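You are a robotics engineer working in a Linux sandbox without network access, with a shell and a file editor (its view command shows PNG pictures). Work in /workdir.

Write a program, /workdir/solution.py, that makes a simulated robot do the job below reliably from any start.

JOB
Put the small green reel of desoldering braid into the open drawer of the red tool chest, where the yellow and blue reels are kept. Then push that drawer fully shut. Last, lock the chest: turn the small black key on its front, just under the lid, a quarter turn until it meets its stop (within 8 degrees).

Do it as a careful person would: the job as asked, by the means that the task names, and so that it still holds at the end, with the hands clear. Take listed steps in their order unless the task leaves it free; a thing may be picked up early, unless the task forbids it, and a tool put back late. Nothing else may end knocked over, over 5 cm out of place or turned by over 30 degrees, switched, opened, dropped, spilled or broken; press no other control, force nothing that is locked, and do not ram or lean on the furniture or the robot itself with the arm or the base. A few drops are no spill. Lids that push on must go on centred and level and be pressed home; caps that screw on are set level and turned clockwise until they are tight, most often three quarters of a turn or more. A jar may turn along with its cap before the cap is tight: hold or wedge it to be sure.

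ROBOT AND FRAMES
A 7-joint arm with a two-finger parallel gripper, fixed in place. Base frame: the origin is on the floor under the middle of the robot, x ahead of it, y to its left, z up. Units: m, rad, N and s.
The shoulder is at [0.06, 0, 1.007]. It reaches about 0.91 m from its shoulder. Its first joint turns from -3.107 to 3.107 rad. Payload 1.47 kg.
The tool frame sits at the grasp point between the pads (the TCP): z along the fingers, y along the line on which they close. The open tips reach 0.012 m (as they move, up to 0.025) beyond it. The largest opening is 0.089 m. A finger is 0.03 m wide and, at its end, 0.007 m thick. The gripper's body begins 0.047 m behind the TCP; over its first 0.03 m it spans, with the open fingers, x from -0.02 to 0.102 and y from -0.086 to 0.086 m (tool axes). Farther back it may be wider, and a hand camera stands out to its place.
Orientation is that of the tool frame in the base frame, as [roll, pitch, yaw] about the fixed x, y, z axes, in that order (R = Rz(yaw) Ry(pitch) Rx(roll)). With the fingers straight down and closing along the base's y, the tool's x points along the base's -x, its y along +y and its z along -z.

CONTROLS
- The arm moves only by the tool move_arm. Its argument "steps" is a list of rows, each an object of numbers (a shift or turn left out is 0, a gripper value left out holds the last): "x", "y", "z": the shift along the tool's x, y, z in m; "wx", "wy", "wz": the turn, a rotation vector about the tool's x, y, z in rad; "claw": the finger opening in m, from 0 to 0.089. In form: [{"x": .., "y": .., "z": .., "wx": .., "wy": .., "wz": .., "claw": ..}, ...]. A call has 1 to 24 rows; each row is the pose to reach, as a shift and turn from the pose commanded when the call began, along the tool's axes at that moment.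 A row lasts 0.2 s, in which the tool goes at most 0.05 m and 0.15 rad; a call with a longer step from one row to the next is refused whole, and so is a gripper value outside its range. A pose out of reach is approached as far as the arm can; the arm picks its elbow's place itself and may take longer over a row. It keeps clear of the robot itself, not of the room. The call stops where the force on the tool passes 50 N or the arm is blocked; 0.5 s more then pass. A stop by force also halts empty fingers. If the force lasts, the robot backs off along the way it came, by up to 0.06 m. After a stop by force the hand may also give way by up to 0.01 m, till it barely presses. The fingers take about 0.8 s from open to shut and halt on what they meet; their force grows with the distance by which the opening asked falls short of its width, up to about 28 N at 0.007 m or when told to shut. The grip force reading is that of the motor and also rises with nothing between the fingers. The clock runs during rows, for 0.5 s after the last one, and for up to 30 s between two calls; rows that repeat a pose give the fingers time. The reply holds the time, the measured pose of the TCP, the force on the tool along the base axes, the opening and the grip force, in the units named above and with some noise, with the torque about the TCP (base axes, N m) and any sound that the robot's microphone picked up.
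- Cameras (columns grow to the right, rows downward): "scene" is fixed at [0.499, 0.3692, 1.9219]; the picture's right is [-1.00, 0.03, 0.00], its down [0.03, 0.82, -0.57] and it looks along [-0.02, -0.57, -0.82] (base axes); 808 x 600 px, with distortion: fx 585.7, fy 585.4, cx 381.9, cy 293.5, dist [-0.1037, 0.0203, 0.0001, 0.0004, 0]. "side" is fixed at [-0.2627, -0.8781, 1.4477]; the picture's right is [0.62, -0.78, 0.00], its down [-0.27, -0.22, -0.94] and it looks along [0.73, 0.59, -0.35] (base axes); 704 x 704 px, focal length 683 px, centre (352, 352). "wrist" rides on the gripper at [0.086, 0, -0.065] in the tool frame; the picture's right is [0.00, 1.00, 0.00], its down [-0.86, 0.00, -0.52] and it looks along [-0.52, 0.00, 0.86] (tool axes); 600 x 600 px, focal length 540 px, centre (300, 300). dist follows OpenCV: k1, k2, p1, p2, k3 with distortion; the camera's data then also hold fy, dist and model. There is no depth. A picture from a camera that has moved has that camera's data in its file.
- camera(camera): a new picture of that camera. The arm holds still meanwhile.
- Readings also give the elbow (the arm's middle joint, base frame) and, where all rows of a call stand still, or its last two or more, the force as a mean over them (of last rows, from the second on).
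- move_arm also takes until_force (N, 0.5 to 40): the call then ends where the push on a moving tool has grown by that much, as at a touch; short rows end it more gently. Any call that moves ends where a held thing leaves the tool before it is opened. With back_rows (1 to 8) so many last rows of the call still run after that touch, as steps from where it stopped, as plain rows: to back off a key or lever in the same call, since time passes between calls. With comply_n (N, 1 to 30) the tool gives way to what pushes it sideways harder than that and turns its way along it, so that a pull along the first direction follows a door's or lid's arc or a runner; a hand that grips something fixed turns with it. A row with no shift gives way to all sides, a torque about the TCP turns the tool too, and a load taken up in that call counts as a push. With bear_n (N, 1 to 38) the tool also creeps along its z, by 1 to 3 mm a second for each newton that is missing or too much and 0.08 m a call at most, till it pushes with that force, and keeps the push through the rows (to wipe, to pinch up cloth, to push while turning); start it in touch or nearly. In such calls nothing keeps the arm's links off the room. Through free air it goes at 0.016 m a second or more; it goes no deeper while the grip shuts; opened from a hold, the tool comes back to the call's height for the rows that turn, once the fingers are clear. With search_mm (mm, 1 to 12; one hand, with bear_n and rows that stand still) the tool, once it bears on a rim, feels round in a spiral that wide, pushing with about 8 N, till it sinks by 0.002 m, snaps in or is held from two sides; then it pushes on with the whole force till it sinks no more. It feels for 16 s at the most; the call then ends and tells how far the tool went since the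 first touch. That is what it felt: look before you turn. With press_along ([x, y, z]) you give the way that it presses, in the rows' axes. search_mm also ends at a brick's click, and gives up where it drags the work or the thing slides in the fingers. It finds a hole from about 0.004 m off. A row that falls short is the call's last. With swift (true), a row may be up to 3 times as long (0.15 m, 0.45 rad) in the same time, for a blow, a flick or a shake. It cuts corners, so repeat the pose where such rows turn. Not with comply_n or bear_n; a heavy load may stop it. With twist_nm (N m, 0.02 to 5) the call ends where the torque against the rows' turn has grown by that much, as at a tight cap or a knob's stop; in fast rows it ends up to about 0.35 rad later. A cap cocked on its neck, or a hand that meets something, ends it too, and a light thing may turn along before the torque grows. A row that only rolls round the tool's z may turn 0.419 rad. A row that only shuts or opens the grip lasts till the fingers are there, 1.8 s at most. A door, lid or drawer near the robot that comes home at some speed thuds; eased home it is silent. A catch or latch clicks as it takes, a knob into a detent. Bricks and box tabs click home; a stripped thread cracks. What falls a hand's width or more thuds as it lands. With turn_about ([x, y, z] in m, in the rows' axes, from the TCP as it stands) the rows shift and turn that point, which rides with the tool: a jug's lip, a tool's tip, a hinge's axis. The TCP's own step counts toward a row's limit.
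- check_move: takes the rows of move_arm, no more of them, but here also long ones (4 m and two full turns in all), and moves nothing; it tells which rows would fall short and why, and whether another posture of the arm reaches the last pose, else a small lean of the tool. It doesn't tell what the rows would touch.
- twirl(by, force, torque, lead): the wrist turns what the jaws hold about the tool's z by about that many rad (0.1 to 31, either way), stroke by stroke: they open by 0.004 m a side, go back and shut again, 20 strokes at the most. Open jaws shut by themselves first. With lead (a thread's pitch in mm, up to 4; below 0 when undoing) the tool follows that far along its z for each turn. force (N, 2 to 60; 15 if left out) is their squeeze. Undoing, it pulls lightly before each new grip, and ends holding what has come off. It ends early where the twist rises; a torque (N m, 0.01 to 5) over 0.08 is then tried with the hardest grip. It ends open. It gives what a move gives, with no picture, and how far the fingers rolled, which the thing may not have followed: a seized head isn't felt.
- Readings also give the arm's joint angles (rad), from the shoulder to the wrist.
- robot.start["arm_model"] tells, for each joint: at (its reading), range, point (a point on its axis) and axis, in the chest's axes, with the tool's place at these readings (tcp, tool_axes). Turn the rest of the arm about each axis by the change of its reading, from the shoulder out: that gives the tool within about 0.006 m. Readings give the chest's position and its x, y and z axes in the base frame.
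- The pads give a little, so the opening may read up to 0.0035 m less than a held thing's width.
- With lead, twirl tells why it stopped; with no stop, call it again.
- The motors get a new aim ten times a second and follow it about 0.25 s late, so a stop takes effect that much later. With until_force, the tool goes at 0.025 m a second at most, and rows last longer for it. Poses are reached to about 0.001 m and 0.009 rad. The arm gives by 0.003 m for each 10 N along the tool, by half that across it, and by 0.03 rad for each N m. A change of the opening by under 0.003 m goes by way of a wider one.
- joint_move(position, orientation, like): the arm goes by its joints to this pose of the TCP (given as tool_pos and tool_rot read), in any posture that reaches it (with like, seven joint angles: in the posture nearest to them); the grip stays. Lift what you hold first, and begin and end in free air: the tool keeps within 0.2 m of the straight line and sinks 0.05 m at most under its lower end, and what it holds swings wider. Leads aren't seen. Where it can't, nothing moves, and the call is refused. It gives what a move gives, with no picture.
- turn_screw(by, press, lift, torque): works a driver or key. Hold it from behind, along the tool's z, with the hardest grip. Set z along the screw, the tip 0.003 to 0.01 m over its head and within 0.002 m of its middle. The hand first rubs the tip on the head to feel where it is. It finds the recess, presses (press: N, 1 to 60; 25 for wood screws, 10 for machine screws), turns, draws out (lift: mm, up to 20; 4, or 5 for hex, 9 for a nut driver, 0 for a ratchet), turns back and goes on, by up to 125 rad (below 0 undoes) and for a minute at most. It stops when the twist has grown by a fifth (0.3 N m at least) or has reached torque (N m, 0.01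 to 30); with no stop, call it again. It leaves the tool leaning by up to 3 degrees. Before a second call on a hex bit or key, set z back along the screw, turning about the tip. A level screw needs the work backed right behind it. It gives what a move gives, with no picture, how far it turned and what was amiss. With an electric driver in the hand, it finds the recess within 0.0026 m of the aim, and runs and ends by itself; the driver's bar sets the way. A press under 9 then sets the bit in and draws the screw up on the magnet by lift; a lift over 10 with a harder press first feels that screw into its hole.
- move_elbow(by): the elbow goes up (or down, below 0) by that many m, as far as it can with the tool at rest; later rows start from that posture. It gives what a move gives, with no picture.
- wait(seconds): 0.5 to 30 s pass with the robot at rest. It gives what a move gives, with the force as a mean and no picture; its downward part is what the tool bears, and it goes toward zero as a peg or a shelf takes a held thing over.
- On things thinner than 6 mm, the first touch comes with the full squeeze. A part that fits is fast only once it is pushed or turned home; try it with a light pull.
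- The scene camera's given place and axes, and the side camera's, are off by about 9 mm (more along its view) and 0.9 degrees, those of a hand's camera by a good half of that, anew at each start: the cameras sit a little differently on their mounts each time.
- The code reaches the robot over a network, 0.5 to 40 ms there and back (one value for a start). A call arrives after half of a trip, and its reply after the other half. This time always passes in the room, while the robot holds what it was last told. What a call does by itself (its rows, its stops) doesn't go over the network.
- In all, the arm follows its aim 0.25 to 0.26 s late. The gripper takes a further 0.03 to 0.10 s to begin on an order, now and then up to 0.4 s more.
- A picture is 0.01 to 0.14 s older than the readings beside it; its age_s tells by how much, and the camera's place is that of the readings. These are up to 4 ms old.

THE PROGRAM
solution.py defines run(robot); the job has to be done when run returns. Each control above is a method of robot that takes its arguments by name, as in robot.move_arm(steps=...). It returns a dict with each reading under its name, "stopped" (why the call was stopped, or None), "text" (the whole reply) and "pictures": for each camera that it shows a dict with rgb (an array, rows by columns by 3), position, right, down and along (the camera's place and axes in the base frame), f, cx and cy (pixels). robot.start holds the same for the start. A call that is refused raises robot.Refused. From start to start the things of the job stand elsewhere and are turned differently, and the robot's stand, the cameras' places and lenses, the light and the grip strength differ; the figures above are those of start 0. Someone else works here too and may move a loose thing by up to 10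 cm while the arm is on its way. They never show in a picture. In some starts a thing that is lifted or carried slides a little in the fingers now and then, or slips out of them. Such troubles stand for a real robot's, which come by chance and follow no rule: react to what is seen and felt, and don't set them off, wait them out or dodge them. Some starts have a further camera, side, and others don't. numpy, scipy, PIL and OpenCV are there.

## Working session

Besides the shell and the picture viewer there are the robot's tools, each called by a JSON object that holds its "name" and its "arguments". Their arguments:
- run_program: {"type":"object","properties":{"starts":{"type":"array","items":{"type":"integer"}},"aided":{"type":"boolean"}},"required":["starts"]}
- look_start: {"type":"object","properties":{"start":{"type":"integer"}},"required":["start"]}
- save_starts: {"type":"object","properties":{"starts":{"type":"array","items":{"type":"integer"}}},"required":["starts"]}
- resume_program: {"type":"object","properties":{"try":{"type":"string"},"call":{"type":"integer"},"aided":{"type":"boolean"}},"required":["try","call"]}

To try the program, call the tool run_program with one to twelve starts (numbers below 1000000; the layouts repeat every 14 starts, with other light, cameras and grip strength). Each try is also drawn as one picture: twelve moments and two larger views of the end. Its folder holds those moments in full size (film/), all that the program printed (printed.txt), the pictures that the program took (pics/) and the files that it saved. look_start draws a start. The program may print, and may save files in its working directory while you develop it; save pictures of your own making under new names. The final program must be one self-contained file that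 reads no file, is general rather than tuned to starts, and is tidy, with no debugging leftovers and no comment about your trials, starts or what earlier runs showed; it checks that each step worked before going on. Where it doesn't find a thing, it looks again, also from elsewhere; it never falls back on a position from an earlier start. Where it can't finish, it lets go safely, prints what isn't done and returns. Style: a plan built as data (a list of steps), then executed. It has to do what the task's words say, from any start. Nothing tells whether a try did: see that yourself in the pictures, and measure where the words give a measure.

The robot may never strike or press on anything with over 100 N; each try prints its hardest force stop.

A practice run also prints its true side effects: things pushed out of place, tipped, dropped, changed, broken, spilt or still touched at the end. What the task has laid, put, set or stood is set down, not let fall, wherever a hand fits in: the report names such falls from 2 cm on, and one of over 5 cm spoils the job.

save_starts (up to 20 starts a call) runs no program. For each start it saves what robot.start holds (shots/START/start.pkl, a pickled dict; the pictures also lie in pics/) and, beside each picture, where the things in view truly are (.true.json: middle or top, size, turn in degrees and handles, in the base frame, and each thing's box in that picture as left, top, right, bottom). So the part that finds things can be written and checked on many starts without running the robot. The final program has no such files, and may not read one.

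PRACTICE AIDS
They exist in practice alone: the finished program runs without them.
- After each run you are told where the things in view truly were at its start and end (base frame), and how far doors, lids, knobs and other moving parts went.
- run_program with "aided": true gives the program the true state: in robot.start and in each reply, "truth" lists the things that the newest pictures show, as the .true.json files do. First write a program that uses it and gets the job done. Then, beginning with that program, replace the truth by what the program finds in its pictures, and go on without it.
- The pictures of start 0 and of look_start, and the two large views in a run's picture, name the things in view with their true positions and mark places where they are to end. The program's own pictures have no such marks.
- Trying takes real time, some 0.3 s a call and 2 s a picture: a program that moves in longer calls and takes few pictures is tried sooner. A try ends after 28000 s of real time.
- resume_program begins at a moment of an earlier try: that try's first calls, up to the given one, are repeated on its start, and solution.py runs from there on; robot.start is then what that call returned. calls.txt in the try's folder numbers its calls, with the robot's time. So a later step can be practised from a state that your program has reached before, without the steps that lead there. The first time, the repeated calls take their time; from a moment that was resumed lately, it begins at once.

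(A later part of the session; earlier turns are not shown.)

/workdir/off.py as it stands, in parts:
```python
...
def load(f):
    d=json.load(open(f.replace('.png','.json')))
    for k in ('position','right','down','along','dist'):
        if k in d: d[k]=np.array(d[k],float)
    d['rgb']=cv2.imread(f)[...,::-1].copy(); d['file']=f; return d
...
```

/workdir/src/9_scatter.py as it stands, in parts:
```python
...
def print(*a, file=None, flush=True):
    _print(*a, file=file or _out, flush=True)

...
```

```bash
cd /workdir && cat src/9_scatter.py src/9_debug.py lg.sh kin.py; ls runs runs/023* runs/024*; cat src/2_vision.py
```

```text
_left = list("TTTTHTTH")
_carry = Job.carry_reel
_out = open("scatter.txt", "w")
_print = print
def print(*a, file=None, flush=True):
    _print(*a, file=file or _out, flush=True)

def _scatter(self):
    if not _left:
        return _carry(self)
    hand, chest = self.hand, self.chest
    rng = np.random.default_rng(int(hand.reading["clock"] * 1000))
    kind = _left.pop(0)
    low = self.beside_drawer()
    route = self.route_to(low)
    require(route, "HARNESS no way to the drawer")
    if kind == "T":
        self.carry(*route)
        for _ in range(50):
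            u, v = rng.uniform(-0.215, -0.03), rng.uniform(-0.3, 0.11)
            if u < -0.08 and v < -0.13:
                continue
            goal = grip_pose(chest.point(u, v, BODY[0][2] + 0.013), chest.yaw, 58)
            route = self.route_to(goal)
            if route:
                break
        self.carry(*route)
        hand.grip(OFF_REEL)
        hand.move(drawn_back(hand.pose, 0.04))
        print("LAID", round(u, 3), round(v, 3))
        self.travel(grip_pose(chest.point(-0.12, -0.14, DRAWER_RIM + 0.015), chest.yaw, 30))
    else:
        high = grip_pose(chest.point(-0.14, DRAWER_V[0] - 0.125, DRAWER_RIM + 0.01), chest.yaw, self.tilt)
        over = grip_pose(chest.point(-0.12, DRAWER_V[0] - 0.02, DRAWER_RIM + 0.012), chest.yaw, self.tilt)
        self.carry(*route, high)
        rows = hand.rows(between(hand.pose, over, 0.012, 0.1))
        k = int(rng.integers(1, len(rows) - 1))
        for row in rows[k:]:
            row["claw"] = OFF_REEL
        hand.reading = hand.robot.move_arm(steps=rows)
        print("DROPPED at row", k, "of", len(rows))
    self.reel = self.under_hand()
    raise Setback("harness")
PLAN[4] = PLAN[4]._replace(action=_scatter, tries=30)


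_plain_run = run


class _Logged:
    def __init__(self, robot):
        self._robot, self.start, self.Refused = robot, robot.start, robot.Refused
        self._log = open("log.txt", "w")
        self._n = 0

    def __getattr__(self, name):
        method = getattr(self._robot, name)

        def call(**arguments):
            import inspect
            self._n += 1
            who = [f.function for f in inspect.stack()[1:7] if f.function not in ("run", "_plain_run", "<genexpr>")]
            reply = method(**arguments)
            short = {k: (len(v) if k == "steps" else v) for k, v in arguments.items()}
            if name in ("camera", "check_move"):
                print(self._n, name, short, "<".join(who[:4]), reply.get("would fall short", "") if name == "check_move" else "", file=self._log, flush=True)
            else:
                print(self._n, name, short, "<".join(who[:4]), {k: reply.get(k) for k in ("clock", "tool_pos", "wrist_force", "grip_width", "grasp_force", "heard", "stopped", "fell short", "joint angles") if reply.get(k) is not None}, file=self._log, flush=True)
            if name == "move_arm" and "short" in reply["text"]:
                print("   TEXT", reply["text"][reply["text"].find("short") - 60:][:300], file=self._log, flush=True)
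            return reply
        return call


def run(robot):
    _plain_run(_Logged(robot))
#!/bin/bash
sed -E "s/'wrist_force'/F/; s/'tool_pos'/p/; s/'grip_width'/w/; s/'grasp_force'/g/; s/, 'joint angles': \[[^]]*\]//; s/'clock'/t/; s/<<module>//; s/<_run_code//; s/'steps': //; s/; the commanded pose is now the measured one//; s/stopped in row/row/" "$1"
import numpy as np, pickle
from scipy.spatial.transform import Rotation as Rot
from scipy.optimize import least_squares
class Arm:
    def __init__(s,start):
        m=start['arm_model']; s.at=np.array(m['at']); s.rng=np.array(m['range']); s.p=np.array(m['point']); s.a=np.array(m['axis']); s.a/=np.linalg.norm(s.a,axis=1)[:,None]
        s.tcp=np.array(m['tcp']); s.R=np.array(m['tool_axes']).T; s.o=np.array(start['chest position'])
    def fk(s,q,all=False):
        R=np.eye(3); t=np.zeros(3); pts=[]
        for i in range(7):
            pts.append(R@s.p[i]+t+s.o)
            Ri=Rot.from_rotvec(s.a[i]*(q[i]-s.at[i])).as_matrix()
            t=R@(s.p[i]-Ri@s.p[i])+t; R=R@Ri
        if all: return np.array(pts)
        return R@s.tcp+t+s.o, R@s.R
    def ik(s,p,R,q0,w=0.003):
        def f(q):
            pp,RR=s.fk(q); return np.r_[pp-p,0.3*Rot.from_matrix(RR@R.T).as_rotvec(),w*(q-q0)]
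        r=least_squares(f,np.clip(q0,s.rng[:,0]+.02,s.rng[:,1]-.02),bounds=(s.rng[:,0]+.01,s.rng[:,1]-.01))
        return r.x,np.linalg.norm(r.fun[:6])
runs:
002_start0
003_start12
003_start5
006_start0
007_start0
007_start12
007_start5
008_start1
008_start10
008_start11
008_start13
008_start2
008_start3
008_start4
008_start6
008_start7
008_start8
008_start9
009_start13
009_start6
010_start13
010_start6
011_start8
012_start100
012_start101
012_start102
012_start103
012_start104
012_start105
012_start106
012_start107
012_start108
012_start109
012_start110
012_start111
013_start110
014_start100
014_start104
014_start106
014_start109
014_start110
015_start100
016_start100
017_start100
018_start100
018_start104
018_start108
019_start200
019_start201
019_start202
019_start203
019_start204
019_start205
019_start206
019_start207
019_start208
019_start209
019_start210
019_start211
020_start208
021_start208
022_start200
022_start202
022_start203
022_start204
022_start206
022_start208
023_start208
024_start200
024_start202
024_start203
024_start204
024_start206

runs/023_start208:
calls.txt
film
film.png
log.txt
pics
printed.txt
scatter.txt
solution.py

runs/024_start200:
calls.txt
film
film.png
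log.txt
pics
printed.txt
scatter.txt
solution.py

runs/024_start202:
calls.txt
film
film.png
log.txt
pics
printed.txt
scatter.txt
solution.py

runs/024_start203:
calls.txt
film
film.png
log.txt
pics
printed.txt
scatter.txt
solution.py

runs/024_start204:
calls.txt
film
film.png
log.txt
pics
printed.txt
scatter.txt
solution.py

runs/024_start206:
calls.txt
film
film.png
log.txt
pics
printed.txt
scatter.txt
solution.py
# ---------------------------------------------------------------- vision

class View:
    """A picture with its camera. Pixel coordinates are those of the array."""

    def __init__(self, picture):
        self.rgb = cv2.GaussianBlur(picture["rgb"].astype(np.float32), (0, 0), 0.7)
        self.given_position = np.array(picture["position"], float)
        self.given_axes = Rotation.from_matrix(np.column_stack(
            [picture["right"], picture["down"], picture["along"]])).as_matrix()
        self.position, self.axes = self.given_position, self.given_axes
        self.f = picture["f"]
        self.lens = np.array([[self.f, 0, picture["cx"] - 0.5],
                              [0, picture.get("fy", self.f), picture["cy"] - 0.5], [0, 0, 1]])
        self.dist = np.array(picture.get("dist", np.zeros(5)), float)

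    def mounted(self, error):
        """The same view with the camera shifted and turned along its own axes."""
        view = copy.copy(self)
        view.position = self.given_position + self.given_axes @ error[:3]
        view.axes = self.given_axes @ turned(error[3:])
        return view

    def rays(self, pixels):
        flat = cv2.undistortPoints(np.array(pixels, float).reshape(-1, 1, 2), self.lens, self.dist)
        return unit(np.insert(flat[:, 0], 2, 1, axis=1)) @ self.axes.T

    def project(self, points):
        seen = (points - self.position) @ self.axes
        x, y = np.moveaxis(seen[..., :2] / np.maximum(seen[..., 2:], 1e-3), -1, 0)
        k1, k2, p1, p2, k3 = self.dist
        r2 = x * x + y * y
        radial = 1 + r2 * (k1 + r2 * (k2 + r2 * k3))
        bent = np.stack([x * radial + 2 * p1 * x * y + p2 * (r2 + 2 * x * x),
                         y * radial + 2 * p2 * x * y + p1 * (r2 + 2 * y * y)], -1)
        return bent * np.diag(self.lens)[:2] + self.lens[:2, 2]

    def colours_at(self, points):
        """The colours that a grid of points in space shows; black outside the picture."""
        pixels = np.clip(self.project(points), -9, 9999).astype(np.float32)
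        return cv2.remap(self.rgb, pixels, None, cv2.INTER_LINEAR)

    def at_height(self, rays, height):
        """Where rays meet a level plane."""
        return self.position + rays * (height - self.position[2]) / np.minimum(rays[..., 2:], -1e-3)


def excess(rgb, colour):
    """By how much the channels of a colour exceed the others."""
    own = {"red": [0], "green": [1], "blue": [2], "yellow": [0, 1]}[colour]
    others = [channel for channel in range(3) if channel not in own]
    return rgb[..., own].min(-1) - rgb[..., others].max(-1)


def purity(rgb, colour):
    return excess(rgb, colour) / (rgb.max(-1) + 20)


def colour_mask(rgb, colour):
    least = {"red": 0.27, "green": 0.11, "blue": 0.25, "yellow": 0.45}[colour]
    return (purity(rgb, colour) > least).astype(np.uint8)


def chest_evidence(view):
    """Rays through and around the largest red patch: (place, rays, which are red), or None."""
    mask = colour_mask(view.rgb, "red")
    joined = cv2.morphologyEx(mask, cv2.MORPH_CLOSE, np.ones((9, 9)))
    count, labels, stats, _ = cv2.connectedComponentsWithStats(joined)
    if count < 2 or stats[1:, cv2.CC_STAT_AREA].max() < 0.015 * mask.size:
        return None
    patch = 1 + stats[1:, cv2.CC_STAT_AREA].argmax()
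    rows, columns = np.mgrid[2:mask.shape[0]:8, 2:mask.shape[1]:8].reshape(2, -1)
    red = (labels[rows, columns] == patch) & (mask[rows, columns] > 0)
    return view.position, view.rays(np.column_stack([columns, rows])), red


def outline_score(chest, evidence):
    """How well the chest's box covers the red patches and nothing else; 1 at best."""
    low, high = np.array(BODY)
    scores = []
    for position, rays, red in evidence:
        eye, along = chest.local(position), (rays @ chest.axes + 1e-9).T
        first, second = (low - eye)[:, None] / along, (high - eye)[:, None] / along
        enter, leave = np.minimum(first, second).max(0), np.maximum(first, second).min(0)
        hit = (enter < leave) & (enter > 0)
        u, _, w = eye[:, None] + enter * along
        on_drawers = (u < low[0] + 1e-4) & (w < PULLS[1][2])
        wrong = np.where(on_drawers, 0.15, 0.7)[hit & ~red].sum()
        scores.append((np.sum(hit & red) - wrong) / red.sum())
    return np.mean(scores)


def fit_chest(views):
    """The chest's rough place from its red outline in some views, or None."""
    evidence = [found for found in map(chest_evidence, views) if found]
    if not evidence:
        return None
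    middle = np.mean(BODY, axis=0) * [1, 1, 0]

    def chest_at(x, y, yaw):
        return Chest([x, y, BENCH_HEIGHT - BODY[0][2]] - turned([0, 0, yaw]) @ middle, yaw)

    def climb(guess, steps):
        best = outline_score(chest_at(*guess), evidence), guess
        for step in steps:
            moves = np.vstack([np.eye(3), -np.eye(3)]) * [step, step, 3 * step]
            while True:
                nearby = max(((outline_score(chest_at(*g), evidence), g) for g in best[1] + moves),
                             key=lambda scored: scored[0])
                if nearby[0] <= best[0]:
                    break
                best = nearby
        return best

    position, rays, red = evidence[0]
    ray = rays[red].mean(0)
    centre = position + ray * (BENCH_HEIGHT + 0.3 - position[2]) / min(ray[2], -0.1)
    guesses = [np.array([*centre[:2], bearing(centre) + turn]) for turn in (-0.7, -0.2, 0.3, 0.8)]
    _, best = max((climb(guess, (0.06, 0.03, 0.015)) for guess in guesses),
                  key=lambda scored: scored[0])
    score, best = climb(best, (0.008, 0.004, 0.002))
    return chest_at(*best) if score > 0.6 else None


def find_lock(view, chest, window):
    """The ray to the middle of the lock's round collar, sought on the red front, or None."""
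    cell = 0.0005
    span = np.arange(-window - 0.016, window + 0.016, cell)
    redness = purity(view.colours_at(chest.point(COLLAR_U, span, span[:, None])), "red")
    radius = np.hypot(*np.mgrid[-30:31, -30:31]) * cell
    disc, ring = radius < 0.8 * COLLAR_RADIUS, (radius > 1.2 * COLLAR_RADIUS) & (radius < 0.015)
    match = cv2.filter2D(redness, -1, ring / ring.sum() - disc / disc.sum())[32:-32, 32:-32]
    row, column = np.unravel_index(match.argmax(), match.shape)
    if match[row, column] < 0.25:
        return None

    circle = np.array([span[column + 32], span[row + 32], COLLAR_RADIUS])
    angles, radii = np.radians(np.arange(0, 360, 4))[:, None], np.arange(0.006, 0.014, 0.0001)
    for _ in range(2):
        v, w = circle[0] + radii * np.cos(angles), circle[1] + radii * np.sin(angles)
        redness = purity(view.colours_at(chest.point(COLLAR_U, v, w)), "red")
        inside, outside = redness[:, :12].mean(1), redness[:, -12:].mean(1)
        clean = np.flatnonzero((outside - inside > 0.25) & (outside > 0.8 * np.median(outside)))
        if len(clean) < 40:
            return None
        edge = (redness > ((inside + outside) / 2)[:, None]).argmax(1)[clean]
        v, w = v[clean, edge], w[clean, edge]
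        fit = least_squares(lambda c: np.hypot(v - c[0], w - c[1]) - c[2], circle,
                            loss="cauchy", f_scale=0.0002, x_scale=0.001)
        circle = fit.x
    if np.median(np.abs(fit.fun)) > 0.0005 or abs(circle[2] / COLLAR_RADIUS - 1) > 0.25:
        return None
    return unit(chest.point(COLLAR_U, *circle[:2]) - view.position)


def search_lock(view, chest):
    """As find_lock, for a chest whose place is known only roughly."""
    for depth in sorted(np.arange(-0.15, 0.16, 0.025), key=abs):
        ray = find_lock(view, Chest(chest.point(depth, 0, 0), chest.yaw), 0.12)
        if ray is not None:
            return ray
    return None


def find_drawer_rim(view, chest):
    """Points on the thin red rim between the open drawer's dark inside and its pull, or None."""
    cell = 0.0005
    u, v = np.arange(-0.26, -0.03, cell), np.arange(DRAWER_V[0] + 0.01, DRAWER_V[1] - 0.01, 0.004)
    rgb = view.colours_at(chest.point(u[:, None], v, DRAWER_RIM))
    redness = cv2.GaussianBlur(purity(rgb, "red"), (1, 0), 0, sigmaY=2)
    ridge = redness - np.maximum(np.roll(redness, 16, 0), np.roll(redness, -16, 0))
    peak, columns = ridge.argmax(0), np.arange(len(v))
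    found = ridge[peak, columns] > 0.15
    if found.sum() < len(v) / 3:
        return None
    near = np.abs(np.arange(len(u))[:, None] - peak) < 10
    weight = np.clip(ridge - 0.5 * ridge.max(0), 0, None) * near + 1e-12
    u, v = (u @ weight / weight.sum(0))[found], v[found]
    on_line = np.abs(np.polyval(tuple(siegelslopes(u, v)), v) - u) < 0.0015
    if on_line.sum() < len(columns) / 3:
        return None
    return chest.point(u[on_line], v[on_line], DRAWER_RIM)


def coloured_outlines(view, colour):
    """Outlines of the patches of a colour, each cut where its colour has half faded."""
    mask = cv2.morphologyEx(colour_mask(view.rgb, colour), cv2.MORPH_CLOSE, np.ones((3, 3)))
    strength = excess(view.rgb, colour)
    count, labels, stats, _ = cv2.connectedComponentsWithStats(mask)
    for label in range(1, count):
        if stats[label, cv2.CC_STAT_AREA] < 20:
            continue
        patch = labels == label
        around = cv2.dilate(patch.astype(np.uint8), np.ones((5, 5))) > 0
        rows, columns = np.nonzero(around & (strength > 0.4 * np.median(strength[patch])))
        if len(rows) >= 20:
            yield cv2.convexHull(np.column_stack([columns, rows]))[:, 0]


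def find_reels(view, colour, chest):
    """Patches of a colour read as reels lying in the drawer or on the bench, best fit first.

    distance is what the patch's size implies; misfit is 0 for a whole reel lying flat there.
    """
    reels = []
    for outline in coloured_outlines(view, colour):
        rays = view.rays(outline)
        axis = unit(rays.min(0) + rays.max(0))
        across = np.linalg.svd(axis[None])[2][1:]
        flat = view.f * (rays @ across.T) / (rays @ axis)[:, None]
        moments = cv2.moments(flat.astype(np.float32))
        area = moments["m00"]
        if area < 12 or axis[2] > -0.15:
            continue
        offset = np.array([moments["m10"], moments["m01"]]) / area
        direction = unit(axis + offset @ across / view.f)
        spread = [[moments["mu20"], moments["mu11"]], [moments["mu11"], moments["mu02"]]]
        minor, major = 2 * np.sqrt(np.linalg.eigvalsh(spread) / area)
        distance = REEL_COLOUR_RADIUS * view.f / (major + 0.2)

        centre = view.at_height(direction, chest.floor + REEL_HEIGHT / 2)
        if view.position[2] < centre[2] or not chest.over_drawer(centre):
            centre = view.at_height(direction, chest.bench + REEL_HEIGHT / 2)
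        steep = -direction[2]
        flattening = min(1, steep + 0.17 * np.sqrt(1 - steep ** 2))
        misfit = (abs(np.log(distance / np.linalg.norm(centre - view.position)))
                  + abs(minor / major - flattening) + 3 * abs(1 - area / (np.pi * minor * major)))
        reels.append(Reel(centre, direction, distance, misfit))
    return sorted(reels, key=lambda reel: reel.misfit)


def key_angle(views, chest):
    """How far the key's flat black bow is turned clockwise from upright, in degrees."""
    lights = [np.log(view.rgb.max(-1) + 8) for view in views]

    def contrast(view, light, angle):
        corners = box_corners(KEY_BOW) @ turned([np.radians(angle), 0, 0]).T
        outline = cv2.convexHull(np.int32(view.project(chest.point(*corners.T)) * 16))
        bow = cv2.fillConvexPoly(np.zeros(light.shape, np.uint8), outline, 1, shift=4)
        around = cv2.dilate(bow, np.ones((9, 9))) > bow
        return light[around].mean() - light[bow > 0].mean() if bow.any() else 0.0

    return max(range(-44, 136, 2), key=lambda angle: sum(
        contrast(view, light, angle) for view, light in zip(views, lights)))


def clutter_around(view, centre):
    """Points near a reel where something other than the plain surface shows."""
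    x, y = np.mgrid[-0.07:0.07:0.001, -0.07:0.07:0.001]
    points = centre + np.stack([x, y, 0 * x], -1)
    rgb, beside = view.colours_at(points), np.hypot(x, y) > REEL_RADIUS + 0.004
    plain = np.median(rgb[beside], axis=0)
    odd = beside & (np.abs(rgb - plain).max(-1) > 25 + 0.2 * plain.max())
    return points[cv2.morphologyEx(odd.astype(np.uint8), cv2.MORPH_OPEN, np.ones((5, 5))) > 0]


def drawer_contents(view, chest):
    """Points on the yellow and blue reels that the drawer shows."""
    rows, columns = np.nonzero(colour_mask(view.rgb, "yellow") | colour_mask(view.rgb, "blue"))
    if not len(rows):
        return np.zeros((0, 3))
    rays = view.rays(np.column_stack([columns, rows])[::7])
    points = view.at_height(rays, chest.floor + REEL_HEIGHT / 2)
    return points[chest.over_drawer(points)]


class Calibration:
    """Finds how the hand camera really sits, from landmarks seen in several poses.

    The first landmark is the lock; the others are reels lying in the drawer.
    """

    def __init__(self, lock):
        self.mount, self.landmarks, self.sightings = np.zeros(6), [lock], []

    def see_lock(self, view, ray):
        self.sightings.append((view, 0, view.project(view.position + ray)))

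    def see_reel(self, view, reel):
        gaps = np.linalg.norm(np.array(self.landmarks) - reel.centre, axis=1)
        index = gaps.argmin()
        if gaps[index] > REEL_RADIUS:
            index = len(self.landmarks)
            self.landmarks.append(reel.centre)
        self.sightings.append((view, index, view.project(reel.centre)))

    def solve(self):
        """Updates the mount and the landmarks; returns the typical error left, in pixels."""
        def errors(values):
            mount, points = values[:6], values[6:].reshape(-1, 3)
            seen = [view.mounted(mount).project(points[index]) - pixel
                    for view, index, pixel in self.sightings]
            depth = points[1:, 2] - points[0, 2] - DRAWER_FLOOR - REEL_HEIGHT / 2
            height = points[0, 2] + BODY[0][2] - BENCH_HEIGHT
            return np.concatenate([np.ravel(seen) / 0.5, depth / 0.001, [height / 0.02],
                                   mount[:3] / 0.004, mount[3:] / 0.008])

        fit = least_squares(errors, np.concatenate([self.mount, *self.landmarks]),
                            loss="soft_l1", f_scale=2, x_scale=0.005)
        self.mount, self.landmarks = fit.x[:6], list(fit.x[6:].reshape(-1, 3))
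        return 0.5 * np.median(np.abs(fit.fun[:2 * len(self.sightings)]))
```

```bash
cd /workdir && cat runs/024_start204/scatter.txt; echo ------; cat runs/024_start200/scatter.txt; cat runs/024_start204/printed.txt | tail -20
```

```text
The chest's lock is at [ 0.536 -0.538  1.231] m; its drawer is open by 0.150 m.
The green reel lies at [-0.01  -0.79   0.906] m.
Could not pick up the reel: the reel has moved.
The green reel lies at [-0.072 -0.797  0.906] m.
LAID -0.157 -0.12
Could not carry the reel to the drawer: harness.
The green reel lies at [ 0.342 -0.517  0.906] m.
LAID -0.054 0.018
Could not carry the reel to the drawer: harness.
The green reel lies at [ 0.508 -0.483  0.906] m.
LAID -0.21 0.066
Could not carry the reel to the drawer: harness.
The green reel lies at [ 0.44  -0.344  0.906] m.
LAID -0.073 -0.044
Could not carry the reel to the drawer: harness.
The green reel lies at [ 0.453 -0.517  0.906] m.
DROPPED at row 2 of 9
Could not carry the reel to the drawer: harness.
The green reel lies at [ 0.396 -0.536  0.906] m.
LAID -0.113 -0.097
Could not carry the reel to the drawer: harness.
The green reel lies at [ 0.39  -0.528  0.906] m.
Could not pick up the reel: the fingers missed the reel.
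The green reel lies at [ 0.364 -0.544  0.906] m.
Could not carry the reel to the drawer: the reel slipped out of the fingers.
The green reel lies at [ 0.526 -0.423  0.906] m.
Could not carry the reel to the drawer: the reel slipped out of the fingers.
The green reel lies at [ 0.267 -0.617  0.906] m.
Could not carry the reel to the drawer: the arm fell short.
The green reel lies at [ 0.291 -0.581  0.906] m.
Could not carry the reel to the drawer: the arm fell short.
The green reel lies at [ 0.288 -0.583  0.906] m.
Could not carry the reel to the drawer: the arm fell short.
The green reel lies at [ 0.291 -0.584  0.906] m.
Could not carry the reel to the drawer: the arm fell short.
The green reel lies at [ 0.293 -0.583  0.906] m.
Could not carry the reel to the drawer: the reel slipped out of the fingers.
The green reel lies at [ 0.291 -0.578  0.906] m.
Could not carry the reel to the drawer: the arm fell short.
The green reel lies at [ 0.291 -0.581  0.906] m.
Could not carry the reel to the drawer: the arm fell short.
The green reel lies at [ 0.29  -0.585  0.906] m.
Could not carry the reel to the drawer: the arm fell short.
The green reel lies at [ 0.29  -0.581  0.906] m.
Could not carry the reel to the drawer: the arm fell short.
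The green reel lies at [ 0.291 -0.581  0.906] m.
Could not pick up the reel: the reel slipped out of the fingers.
The green reel lies at [ 0.255 -0.575  0.906] m.
Could not pick up the reel: the fingers missed the reel.
The green reel lies at [ 0.259 -0.576  0.906] m.
Could not pick up the reel: the fingers missed the reel.
The green reel lies at [ 0.261 -0.579  0.906] m.
Could not carry the reel to the drawer: the arm fell short.
The green reel lies at [ 0.293 -0.583  0.906] m.
Could not carry the reel to the drawer: the arm fell short.
The green reel lies at [ 0.289 -0.583  0.906] m.
Could not carry the reel to the drawer: the arm fell short.
The green reel lies at [ 0.287 -0.584  0.906] m.
Could not carry the reel to the drawer: the arm fell short.
The green reel lies at [ 0.291 -0.582  0.906] m.
Could not pick up the reel: the reel slipped out of the fingers.
The green reel lies at [ 0.299 -0.57   0.906] m.
Could not carry the reel to the drawer: the arm fell short.
The green reel lies at [ 0.292 -0.582  0.906] m.
Could not pick up the reel: the fingers missed the reel.
The green reel lies at [ 0.281 -0.588  0.906] m.
Could not carry the reel to the drawer: the arm fell short.
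The green reel lies at [ 0.292 -0.587  0.906] m.
Could not carry the reel to the drawer: the arm fell short.
The green reel lies at [ 0.29  -0.583  0.906] m.
Could not carry the reel to the drawer: the arm fell short.
The green reel lies at [ 0.288 -0.581  0.906] m.
Could not carry the reel to the drawer: the arm fell short.
The green reel lies at [ 0.289 -0.581  0.906] m.
Could not carry the reel to the drawer: the arm fell short.
The green reel lies at [ 0.292 -0.585  0.906] m.
Could not carry the reel to the drawer: the arm fell short.
The green reel lies at [ 0.291 -0.582  0.906] m.
Could not carry the reel to the drawer: the arm fell short.
The green reel lies at [ 0.288 -0.58   0.906] m.
Could not carry the reel to the drawer: the arm fell short.
Not done: carry the reel to the drawer; set the reel down there; see that the reel lies in the drawer; push the drawer shut; take hold of the key; turn the key to its stop; let go of the key; stand clear
------
The chest's lock is at [0.502 0.499 1.231] m; its drawer is open by 0.151 m.
The green reel lies at [ 0.806 -0.199  0.905] m.
LAID -0.112 0.098
Could not carry the reel to the drawer: harness.
The green reel lies at [0.353 0.489 0.905] m.
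Could not pick up the reel: the reel has gone from under the hand.
The green reel lies at [0.406 0.438 0.905] m.
LAID -0.11 -0.04
Could not carry the reel to the drawer: harness.
The green reel lies at [0.45  0.39  0.905] m.
LAID -0.15 -0.031
Could not carry the reel to the drawer: harness.
The green reel lies at [0.419 0.372 0.905] m.
LAID -0.074 -0.088
Could not carry the reel to the drawer: harness.
The green reel lies at [0.51  0.384 0.905] m.
DROPPED at row 6 of 9
Could not carry the reel to the drawer: harness.
The green reel lies at [0.498 0.324 0.905] m.
LAID -0.051 -0.168
Could not carry the reel to the drawer: harness.
The green reel lies at [0.586 0.349 0.905] m.
LAID -0.036 -0.112
Could not carry the reel to the drawer: harness.
The green reel lies at [0.554 0.393 0.905] m.
DROPPED at row 2 of 10
Could not carry the reel to the drawer: harness.
The green reel lies at [0.535 0.279 0.905] m.
Could not carry the reel to the drawer: the arm fell short.
The green reel lies at [0.545 0.253 0.905] m.
Could not carry the reel to the drawer: the arm fell short.
The green reel lies at [0.548 0.253 0.905] m.
Could not carry the reel to the drawer: the arm fell short.
The green reel lies at [0.547 0.252 0.905] m.
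Could not carry the reel to the drawer: the arm fell short.
Could not find the green reel: stopped in row 5: the force on the tool passed its limit at 65 N (the readings are from after the stop); the commanded pose is now the measured one.
Could not find the green reel: stopped in row 3: the force on the tool passed its limit at 65 N (the readings are from after the stop); the commanded pose is now the measured one.
Could not find the green reel: stopped in row 3: the force on the tool passed its limit at 58 N (the readings are from after the stop); the commanded pose is now the measured one.
Not done: find the green reel; pick up the reel; carry the reel to the drawer; set the reel down there; see that the reel lies in the drawer; push the drawer shut; take hold of the key; turn the key to its stop; let go of the key; stand clear
```

```bash
cd /workdir && python3 - <<'E'
import re,pickle,numpy as np
for s in (204,200):
    print(s)
    last=None
    for l in open(f'runs/024_start{s}/log.txt'):
        m=re.search(r"^(\d+) (\w+) \{.*?\} (\S+) .*'joint angles': (\[[^]]*\])",l)
        if m:
            q=np.array(eval(m[4]))
            if last is None or np.abs(q-last).max()>0.9:
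                print(m[1],m[2],m[3][:50],q.round(1))
                last=q
            if int(m[1])>620: break
st=pickle.load(open('shots/0/start.pkl','rb'))
print(st['arm_model'])
E
```

```text
204
1 move_arm go<follow<move<roll_to [-0.4 -0.2 -0.3  1.1 -0.1  2.3  0. ]
3 move_arm go<follow<move<travel [-0.4 -0.2 -0.3  1.3 -0.1  1.2 -0. ]
24 move_arm go<follow<move<travel [-1.3  0.8 -0.6  1.2  0.6  0.8 -0.3]
44 move_arm go<follow<carry<_scatter [-1.   0.1 -0.1  2.2  2.1  0.3 -2.3]
48 move_arm go<follow<move<travel [-1.   0.2 -0.2  1.4  0.2  1.1 -0.4]
51 move_arm go<follow<move<travel [-1.2 -0.3  0.1  2.3  0.   0.3 -0. ]
67 move_arm go<follow<carry<_scatter [-0.7  0.4 -0.1  1.8  2.7  0.1 -2.7]
71 move_arm go<follow<move<travel [-0.8  0.2 -0.4  1.4  0.3  1.1 -0.5]
74 move_arm go<follow<move<travel [-0.9 -0.3 -0.2  2.3 -0.1  0.3  0.1]
77 move_arm go<follow<move<travel [-1.   0.1  0.2  2.9  0.  -1.2 -0. ]
91 move_arm go<follow<carry<_scatter [-2.1  0.5  0.6  2.1 -1.3 -0.4  0.6]
93 move_arm go<follow<carry<_scatter [-1.3  0.1  0.7  2.7  0.2 -0.7 -0.1]
97 move_arm go<follow<move<travel [ 1.  -0.4 -1.9  1.4 -0.3  1.1 -0.1]
100 move_arm go<follow<move<travel [-0.4 -0.4 -0.7  2.3 -0.6  0.4  0.4]
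118 move_arm go<follow<carry<_scatter [ 0.8 -0.5 -2.   2.1 -0.3  0.3 -0.3]
127 move_arm go<follow<move<travel [-0.2 -0.4 -0.9  2.3 -0.8  0.4  0.6]
130 move_arm go<follow<move<travel [ 0.1 -0.7 -1.   2.7 -2.9  0.6  2.3]
135 move_arm go<follow<move<travel [ 1.1 -0.4 -2.   2.1 -2.5  0.2  2.2]
144 move_arm go<follow<carry<_scatter [ 1.3 -0.4 -2.5  1.2 -2.7 -0.8  2.4]
148 move_arm go<follow<move<travel [ 1.2  0.4 -2.6  2.5 -1.3 -0.5  1.3]
153 move_arm go<follow<move<travel [-0.2  0.4 -1.   2.4 -0.5 -0.6  0.6]
168 move_arm go<follow<move<travel [-2.2  0.5  1.5  1.4 -0.5  1.2 -0. ]
176 move_arm go<follow<move<travel [-2.5  0.9  1.6  2.3 -2.3  0.6  1.6]
192 move_arm go<follow<move<travel [-2.4  1.1  1.6  1.9 -1.1  1.   0.1]
203 move_arm go<follow<carry<_scatter [-2.1  1.   1.5  2.2 -2.3  0.7  1.5]
220 move_arm go<follow<carry<_scatter [-2.   0.4  0.6  1.8 -1.9 -0.5  1.4]
223 move_arm go<follow<move<travel [-1.1  0.7 -0.4  0.6 -2.8 -1.3  3. ]
341 move_arm go<feel<lay_reel_aside<let_go [-0.9  0.8 -0.8  1.2 -2.2 -1.   2.1]
200
1 move_arm go<follow<move<roll_to [-0.3 -0.3  0.1  1.1  0.   2.3  0.3]
2 move_arm go<follow<move<roll_to [-0.1 -0.2 -0.1  1.1 -0.   2.3 -0.9]
4 move_arm go<follow<move<travel [-0.1 -0.4  0.7  1.4  0.4  1.3 -0.1]
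20 move_arm go<follow<move<travel [-0.5  0.6  0.3  1.1 -0.2  1.   0.1]
25 move_arm go<follow<move<travel [-0.7  0.9  0.6  0.9 -0.1  1.  -0.9]
34 move_arm go<follow<carry<_scatter [-0.6 -0.   1.1  2.2  0.4  0.5 -0.7]
36 move_arm go<follow<carry<_scatter [ 0.4  0.4  1.   2.4  0.9 -0.9 -0.8]
40 move_arm go<follow<move<travel [ 0.2 -0.1  0.3  1.7  0.2  1.  -0.3]
48 move_arm go<follow<move<travel [ 1.1 -0.6  0.1  2.8  0.8 -0.2 -0.7]
65 move_arm go<follow<move<travel [ 1.8  0.  -0.9  2.7 -0.1 -0.6  0.1]
74 move_arm go<follow<carry<_scatter [ 1.1  0.3 -1.1  2.4 -1.  -0.9  0.8]
78 move_arm go<follow<move<_scatter [ 2.  -0.1 -1.2  2.7  0.1 -0.6 -0.1]
80 move_arm go<follow<move<travel [ 1.9 -0.3 -1.1  1.7 -0.2  1.  -0. ]
86 move_arm go<follow<move<travel [ 0.9 -0.7 -0.4  2.8 -1.4 -0.   1.1]
91 move_arm go<follow<move<travel [ 2.  -0.4 -1.3  2.4 -2.5  0.3  2.2]
106 move_arm go<follow<move<travel [ 2.  -0.4 -1.2  1.7 -0.4  1.1  0.1]
117 move_arm go<follow<move<travel [ 1.7 -0.3 -1.   2.5 -2.3  0.1  2. ]
132 move_arm go<follow<move<travel [ 2.2 -0.6 -1.2  1.7 -0.7  1.2  0.3]
138 move_arm go<follow<move<travel [ 1.6 -1.2 -1.2  2.9 -2.8  0.7  1.8]
152 move_arm go<follow<carry<_scatter [ 1.4 -0.  -1.2  1.7 -2.3 -0.7  2.1]
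156 move_arm go<follow<move<travel [ 0.6 -0.6 -0.1  2.5 -2.6 -0.2  2.5]
161 move_arm go<follow<move<travel [-1.4 -0.4  1.7  2.  -2.1 -0.6  2.2]
172 move_arm go<follow<carry<_scatter [-2.  -0.5  2.3  2.2 -1.  -0.8  0.9]
177 move_arm go<follow<move<travel [-1.1  0.4  2.   1.7 -0.4  1.1  0.1]
183 move_arm go<follow<move<travel [-2.   0.4  2.4  2.4 -1.9  0.   1.6]
188 move_arm go<follow<move<travel [-0.6  0.3  1.1  2.1 -2.1  0.1  1.8]
203 move_arm go<follow<move<travel [-0.9  0.6  2.   1.7 -0.7  1.2  0.3]
209 move_arm go<follow<move<travel [-1.4  1.1  1.9  2.8 -2.8  0.7  1.9]
223 move_arm go<follow<carry<_scatter [-1.7  0.1  2.   1.7 -2.4 -0.7  2.1]
227 move_arm go<follow<move<travel [-2.5  0.5  3.1  2.5 -2.6 -0.2  2.5]
240 move_arm go<follow<move<travel [-2.4 -0.4  2.6  1.6 -2.4 -0.9  2. ]
249 move_arm go<follow<carry<carry_reel [-2.5 -0.7  2.2  0.5 -2.3 -1.6  2.9]
251 move_arm go<follow<lay_reel_aside<let_go [-2.2 -0.4  2.3  1.6 -2.3 -0.9  2.2]
271 move_arm go<follow<carry<carry_reel [-2.5 -0.7  2.   0.5 -2.1 -1.6  2.8]
274 move_arm go<follow<lay_reel_aside<let_go [-2.  -0.6  2.   1.7 -2.1 -1.   2. ]
294 move_arm go<follow<carry<carry_reel [-2.4 -0.8  1.9  0.5 -2.  -1.6  2.8]
296 move_arm go<follow<lay_reel_aside<let_go [-2.  -0.6  2.   1.7 -2.1 -1.   2. ]
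316 move_arm go<follow<carry<carry_reel [-2.5 -0.8  1.9  0.5 -2.  -1.7  2.8]
328 move_arm go<follow<move<travel [-1.  -0.3  1.1  1.8 -2.3 -0.9  2.4]
{'at': [1.18543, -0.29042, -0.46548, 1.08821, -0.17593, 2.30558, -2.52375], 'range': [[-3.05433, 3.05433], [-2.02458, 2.05949], [-3.05433, 3.05433], [-0.05236, 3.15905], [-3.05433, 3.05433], [-1.65806, 3.10669], [-3.05433, 3.05433]], 'point': [[0.06, 0.0, 0.0], [0.06, 0.0, 0.0], [0.0285, -0.0778, 0.2807], [0.0672, -0.045, 0.2942], [0.24, 0.0617, 0.5807], [0.24, 0.0617, 0.5807], [0.3021, 0.1057, 0.4838]], 'axis': [[0.0, 0.0, 1.0], [-0.9266, 0.376, 0.0], [-0.1077, -0.2654, 0.9581], [-0.6663, 0.7345, 0.1286], [0.6036, 0.4301, 0.6713], [-0.5795, 0.815, -0.0011], [0.0017, -0.0002, -1.0]], 'slides': [False, False, False, False, False, False, False], 'tcp': [0.3023, 0.1057, 0.334], 'tool_axes': [[-1.0, -0.0002, -0.0017], [-0.0002, 1.0, -0.0002], [0.0017, -0.0002, -1.0]]}
```

```bash
cd /workdir && ./lg.sh runs/024_start200/log.txt | awk '$1>=245 && $1<=253 || $1>=312 && $1<=335 || $1=="TEXT"' | cut -c1-330 | head -60; python3 - <<'E'
import pickle,numpy as np
for s in range(14):
    st=pickle.load(open(f'shots/{s}/start.pkl','rb'))
    print(s,np.round(st['joint angles'],2),np.round(st['tool_pos'],2),np.round(st['tool_rot'],2))
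E
```

```text
245 move_arm {3} go<follow<move<pick_reel {t: 269.6, p: [0.5373, 0.2806, 0.9279], F: [0.4, 0.0, 0.2], w: 0.0601, g: 0.1}
246 move_arm {1} grip<pick_reel {t: 271.3, p: [0.5372, 0.2806, 0.9282], F: [0.6, 0.0, 0.1], w: 0.0439, g: 27.1}
247 move_arm {4} go<follow<carry<pick_reel {t: 272.6, p: [0.5283, 0.2663, 0.974], F: [0.3, -0.3, 0.1], w: 0.0439, g: 27.7}
248 check_move {1} reaches<route_to<carry_reel<_scatter 
249 move_arm {11} go<follow<carry<carry_reel {t: 275.4, p: [0.55, 0.2528, 1.1788], F: [-0.5, 0.2, -0.4], w: 0.0439, g: 27.9}
   TEXT n: row 9 (row 9: joint 6 at its end (1 is at the shoulder); short by 0.011 m and 0.017 rad)
250 check_move {1} reaches<route_to<lay_reel_aside<let_go 
251 move_arm {8} go<follow<lay_reel_aside<let_go {t: 277.8, p: [0.5462, 0.2545, 0.9682], F: [0.5, 0.2, 0.0], w: 0.0439, g: 27.5}
252 move_arm {24, 'until_force': 2.5} go<feel<lay_reel_aside<let_go {t: 282.7, p: [0.5452, 0.254, 0.9282], F: [-0.6, 0.0, 0.3], w: 0.0439, g: 28.8, 'stopped': "row 22: the force on the tool changed by as much as was asked; the commanded pose now lies on the row's line, as far along as the tool got"}
253 move_arm {1} grip<lay_reel_aside<let_go {t: 283.6, p: [0.5452, 0.2541, 0.9282], F: [0.3, 0.4, -1.2], w: 0.0537, g: 0.0}
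   TEXT n: row 9 (row 9: joint 6 at its end (1 is at the shoulder); short by 0.005 m and 0.0 rad)
   TEXT n: row 5 (row 5: joint 6 at its end (1 is at the shoulder); short by 0.012 m and 0.0 rad)
   TEXT n: row 9 (row 9: joint 6 at its end (1 is at the shoulder); short by 0.008 m and 0.017 rad)
312 move_arm {3} go<follow<move<pick_reel {t: 356.6, p: [0.547, 0.2531, 0.928], F: [-0.6, -0.1, -0.1], w: 0.0598, g: 0.1}
313 move_arm {1} grip<pick_reel {t: 358.3, p: [0.547, 0.2531, 0.9282], F: [0.0, -0.2, 0.1], w: 0.0446, g: 27.7}
314 move_arm {4} go<follow<carry<pick_reel {t: 359.6, p: [0.5326, 0.2448, 0.975], F: [-0.2, 0.0, -0.3], w: 0.0446, g: 27.7}
315 check_move {1} reaches<route_to<carry_reel<_scatter 
316 move_arm {11} go<follow<carry<carry_reel {t: 362.3, p: [0.5465, 0.2508, 1.1833], F: [0.3, -0.1, 0.2], w: 0.0446, g: 27.6}
   TEXT n: row 9 (row 9: joint 6 at its end (1 is at the shoulder); short by 0.007 m and 0.0 rad)
317 move_arm {18} go<follow<carry<carry_reel {t: 364.1, p: [0.5191, 0.304, 1.1822], F: [0.3, 0.7, 0.3], w: 0.0446, g: 27.7}
   TEXT n: row 6 (row 6: joint 6 at its end (1 is at the shoulder); short by 0.013 m and 0.0 rad)
318 check_move {2} reaches<route_to<lay_reel_aside<let_go row 1 (row 1: joint 6 at its end (1 is at the shoulder); short by 0.033 m and 0.0 rad; another posture of the arm reaches the last pose)
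319 check_move {2} reaches<route_to<lay_reel_aside<let_go row 1, 2 (row 1: joint 6 at its end (1 is at the shoulder); short by 0.048 m and 0.0 rad; another posture of the arm reaches the last pose)
320 check_move {2} reaches<route_to<lay_reel_aside<let_go row 1, 2 (row 1: joint 6 at its end (1 is at the shoulder); short by 0.074 m and 0.244 rad; another posture of the arm reaches the last pose)
321 check_move {3} reaches<route_to<lay_reel_aside<let_go row 1, 2, 3 (row 1: joint 6 at its end (1 is at the shoulder); short by 0.033 m and 0.0 rad; another posture of the arm reaches the last pose)
322 check_move {3} reaches<route_to<lay_reel_aside<let_go row 1, 2, 3 (row 1: joint 6 at its end (1 is at the shoulder); short by 0.048 m and 0.0 rad; another posture of the arm reaches the last pose)
323 move_arm {24, 'until_force': 2.5} go<feel<lay_reel_aside<let_go {t: 369.6, p: [0.5199, 0.3055, 1.1389], F: [-0.1, 0.2, 0.5], w: 0.0446, g: 27.6}
324 move_arm {24, 'until_force': 2.5} go<feel<lay_reel_aside<let_go {t: 372.6, p: [0.5188, 0.3031, 1.1186], F: [-0.1, -0.3, 1.0], w: 0.0446, g: 27.6, 'stopped': "row 12: the force on the tool changed by as much as was asked; the commanded pose now lies on the row's line, as far along as the tool got"}
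325 move_arm {1} grip<lay_reel_aside<let_go {t: 373.6, p: [0.5191, 0.3023, 1.1192], F: [1.2, -1.4, 0.7], w: 0.0537, g: 0.1, 'heard': 'thud'}
326 move_arm {1} grip<find_reel {t: 379.1, p: [0.528, 0.2915, 1.1136], F: [16.1, -15.7, -9.5], w: 0.0828, g: 0.1}
327 check_move {2} reaches<route_to<travel<look_down_at 
328 move_arm {6} go<follow<move<travel {t: 380.6, p: [0.4772, 0.2405, 1.1161], F: [0.9, 0.9, -1.8], w: 0.0872, g: 0.1, 'stopped': 'row 5: the force on the tool passed its limit at 65 N (the readings are from after the stop)'}
329 move_arm {1} grip<find_reel {t: 381.4, p: [0.4788, 0.2411, 1.1211], F: [2.7, -4.1, 5.3], w: 0.0881, g: 0.1}
330 check_move {2} reaches<route_to<travel<look_down_at 
331 move_arm {5} go<follow<move<travel {t: 382.4, p: [0.4715, 0.2382, 1.1234], F: [1.1, 0.6, 0.1], w: 0.0881, g: 0.1, 'stopped': 'row 3: the force on the tool passed its limit at 65 N (the readings are from after the stop)'}
332 move_arm {1} grip<find_reel {t: 383.2, p: [0.4728, 0.2372, 1.1242], F: [0.5, 0.9, 0.8], w: 0.0881, g: 0.2}
333 check_move {2} reaches<route_to<travel<look_down_at 
334 move_arm {5} go<follow<move<travel {t: 384.3, p: [0.4683, 0.2347, 1.1249], F: [1.3, -0.6, 0.0], w: 0.0881, g: 0.0, 'stopped': 'row 3: the force on the tool passed its limit at 58 N (the readings are from after the stop)'}
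0 [ 1.18 -0.29 -0.47  1.09 -0.18  2.31 -2.52] [0.3  0.11 1.34] [3.14 0.   3.14]
1 [ 0.58  0.07  0.14  0.75 -0.01  2.33 -2.43] [0.32 0.22 1.34] [-3.14  0.    3.14]
2 [ 1.51 -0.38 -0.64  1.08 -0.32  2.35 -2.46] [0.31 0.08 1.34] [ 3.14  0.   -3.14]
3 [-0.68 -0.24  0.13  1.09  0.04  2.29  2.62] [ 0.3  -0.12  1.34] [3.14 0.   3.14]
4 [ 1.52 -0.41 -0.66  1.07 -0.35  2.37 -2.49] [0.31 0.06 1.34] [-3.14  0.   -3.14]
5 [-1.39 -0.09 -0.06  0.94 -0.01  2.29  1.69] [ 0.09 -0.31  1.34] [-3.14  0.    3.14]
6 [-0.88 -0.19 -0.04  1.04 -0.01  2.28  2.22] [ 0.23 -0.23  1.34] [ 3.14  0.   -3.14]
7 [ 0.36  0.04  0.16  0.79 -0.01  2.32 -2.63] [0.36 0.16 1.34] [-3.14  0.    3.14]
8 [-0.41 -0.22 -0.22  1.07 -0.06  2.29  2.48] [ 0.26 -0.18  1.34] [ 3.14  0.   -3.14]
9 [-0.76 -0.21 -0.02  1.06 -0.    2.29  2.36] [ 0.25 -0.19  1.34] [-3.14  0.   -3.14]
10 [ 0.38 -0.02  0.17  0.85  0.    2.3  -2.59] [0.34 0.17 1.34] [3.14 0.   3.14]
11 [ 1.13 -0.16 -0.01  1.02 -0.    2.28 -2.03] [0.19 0.26 1.34] [-3.14  0.   -3.14]
12 [ 1.51 -0.4  -0.65  1.08 -0.34  2.36 -2.48] [0.31 0.07 1.34] [-3.14  0.    3.14]
13 [ 1.64 -0.49 -0.68  1.06 -0.47  2.42 -2.48] [0.32 0.03 1.34] [3.14 0.   3.14]
```

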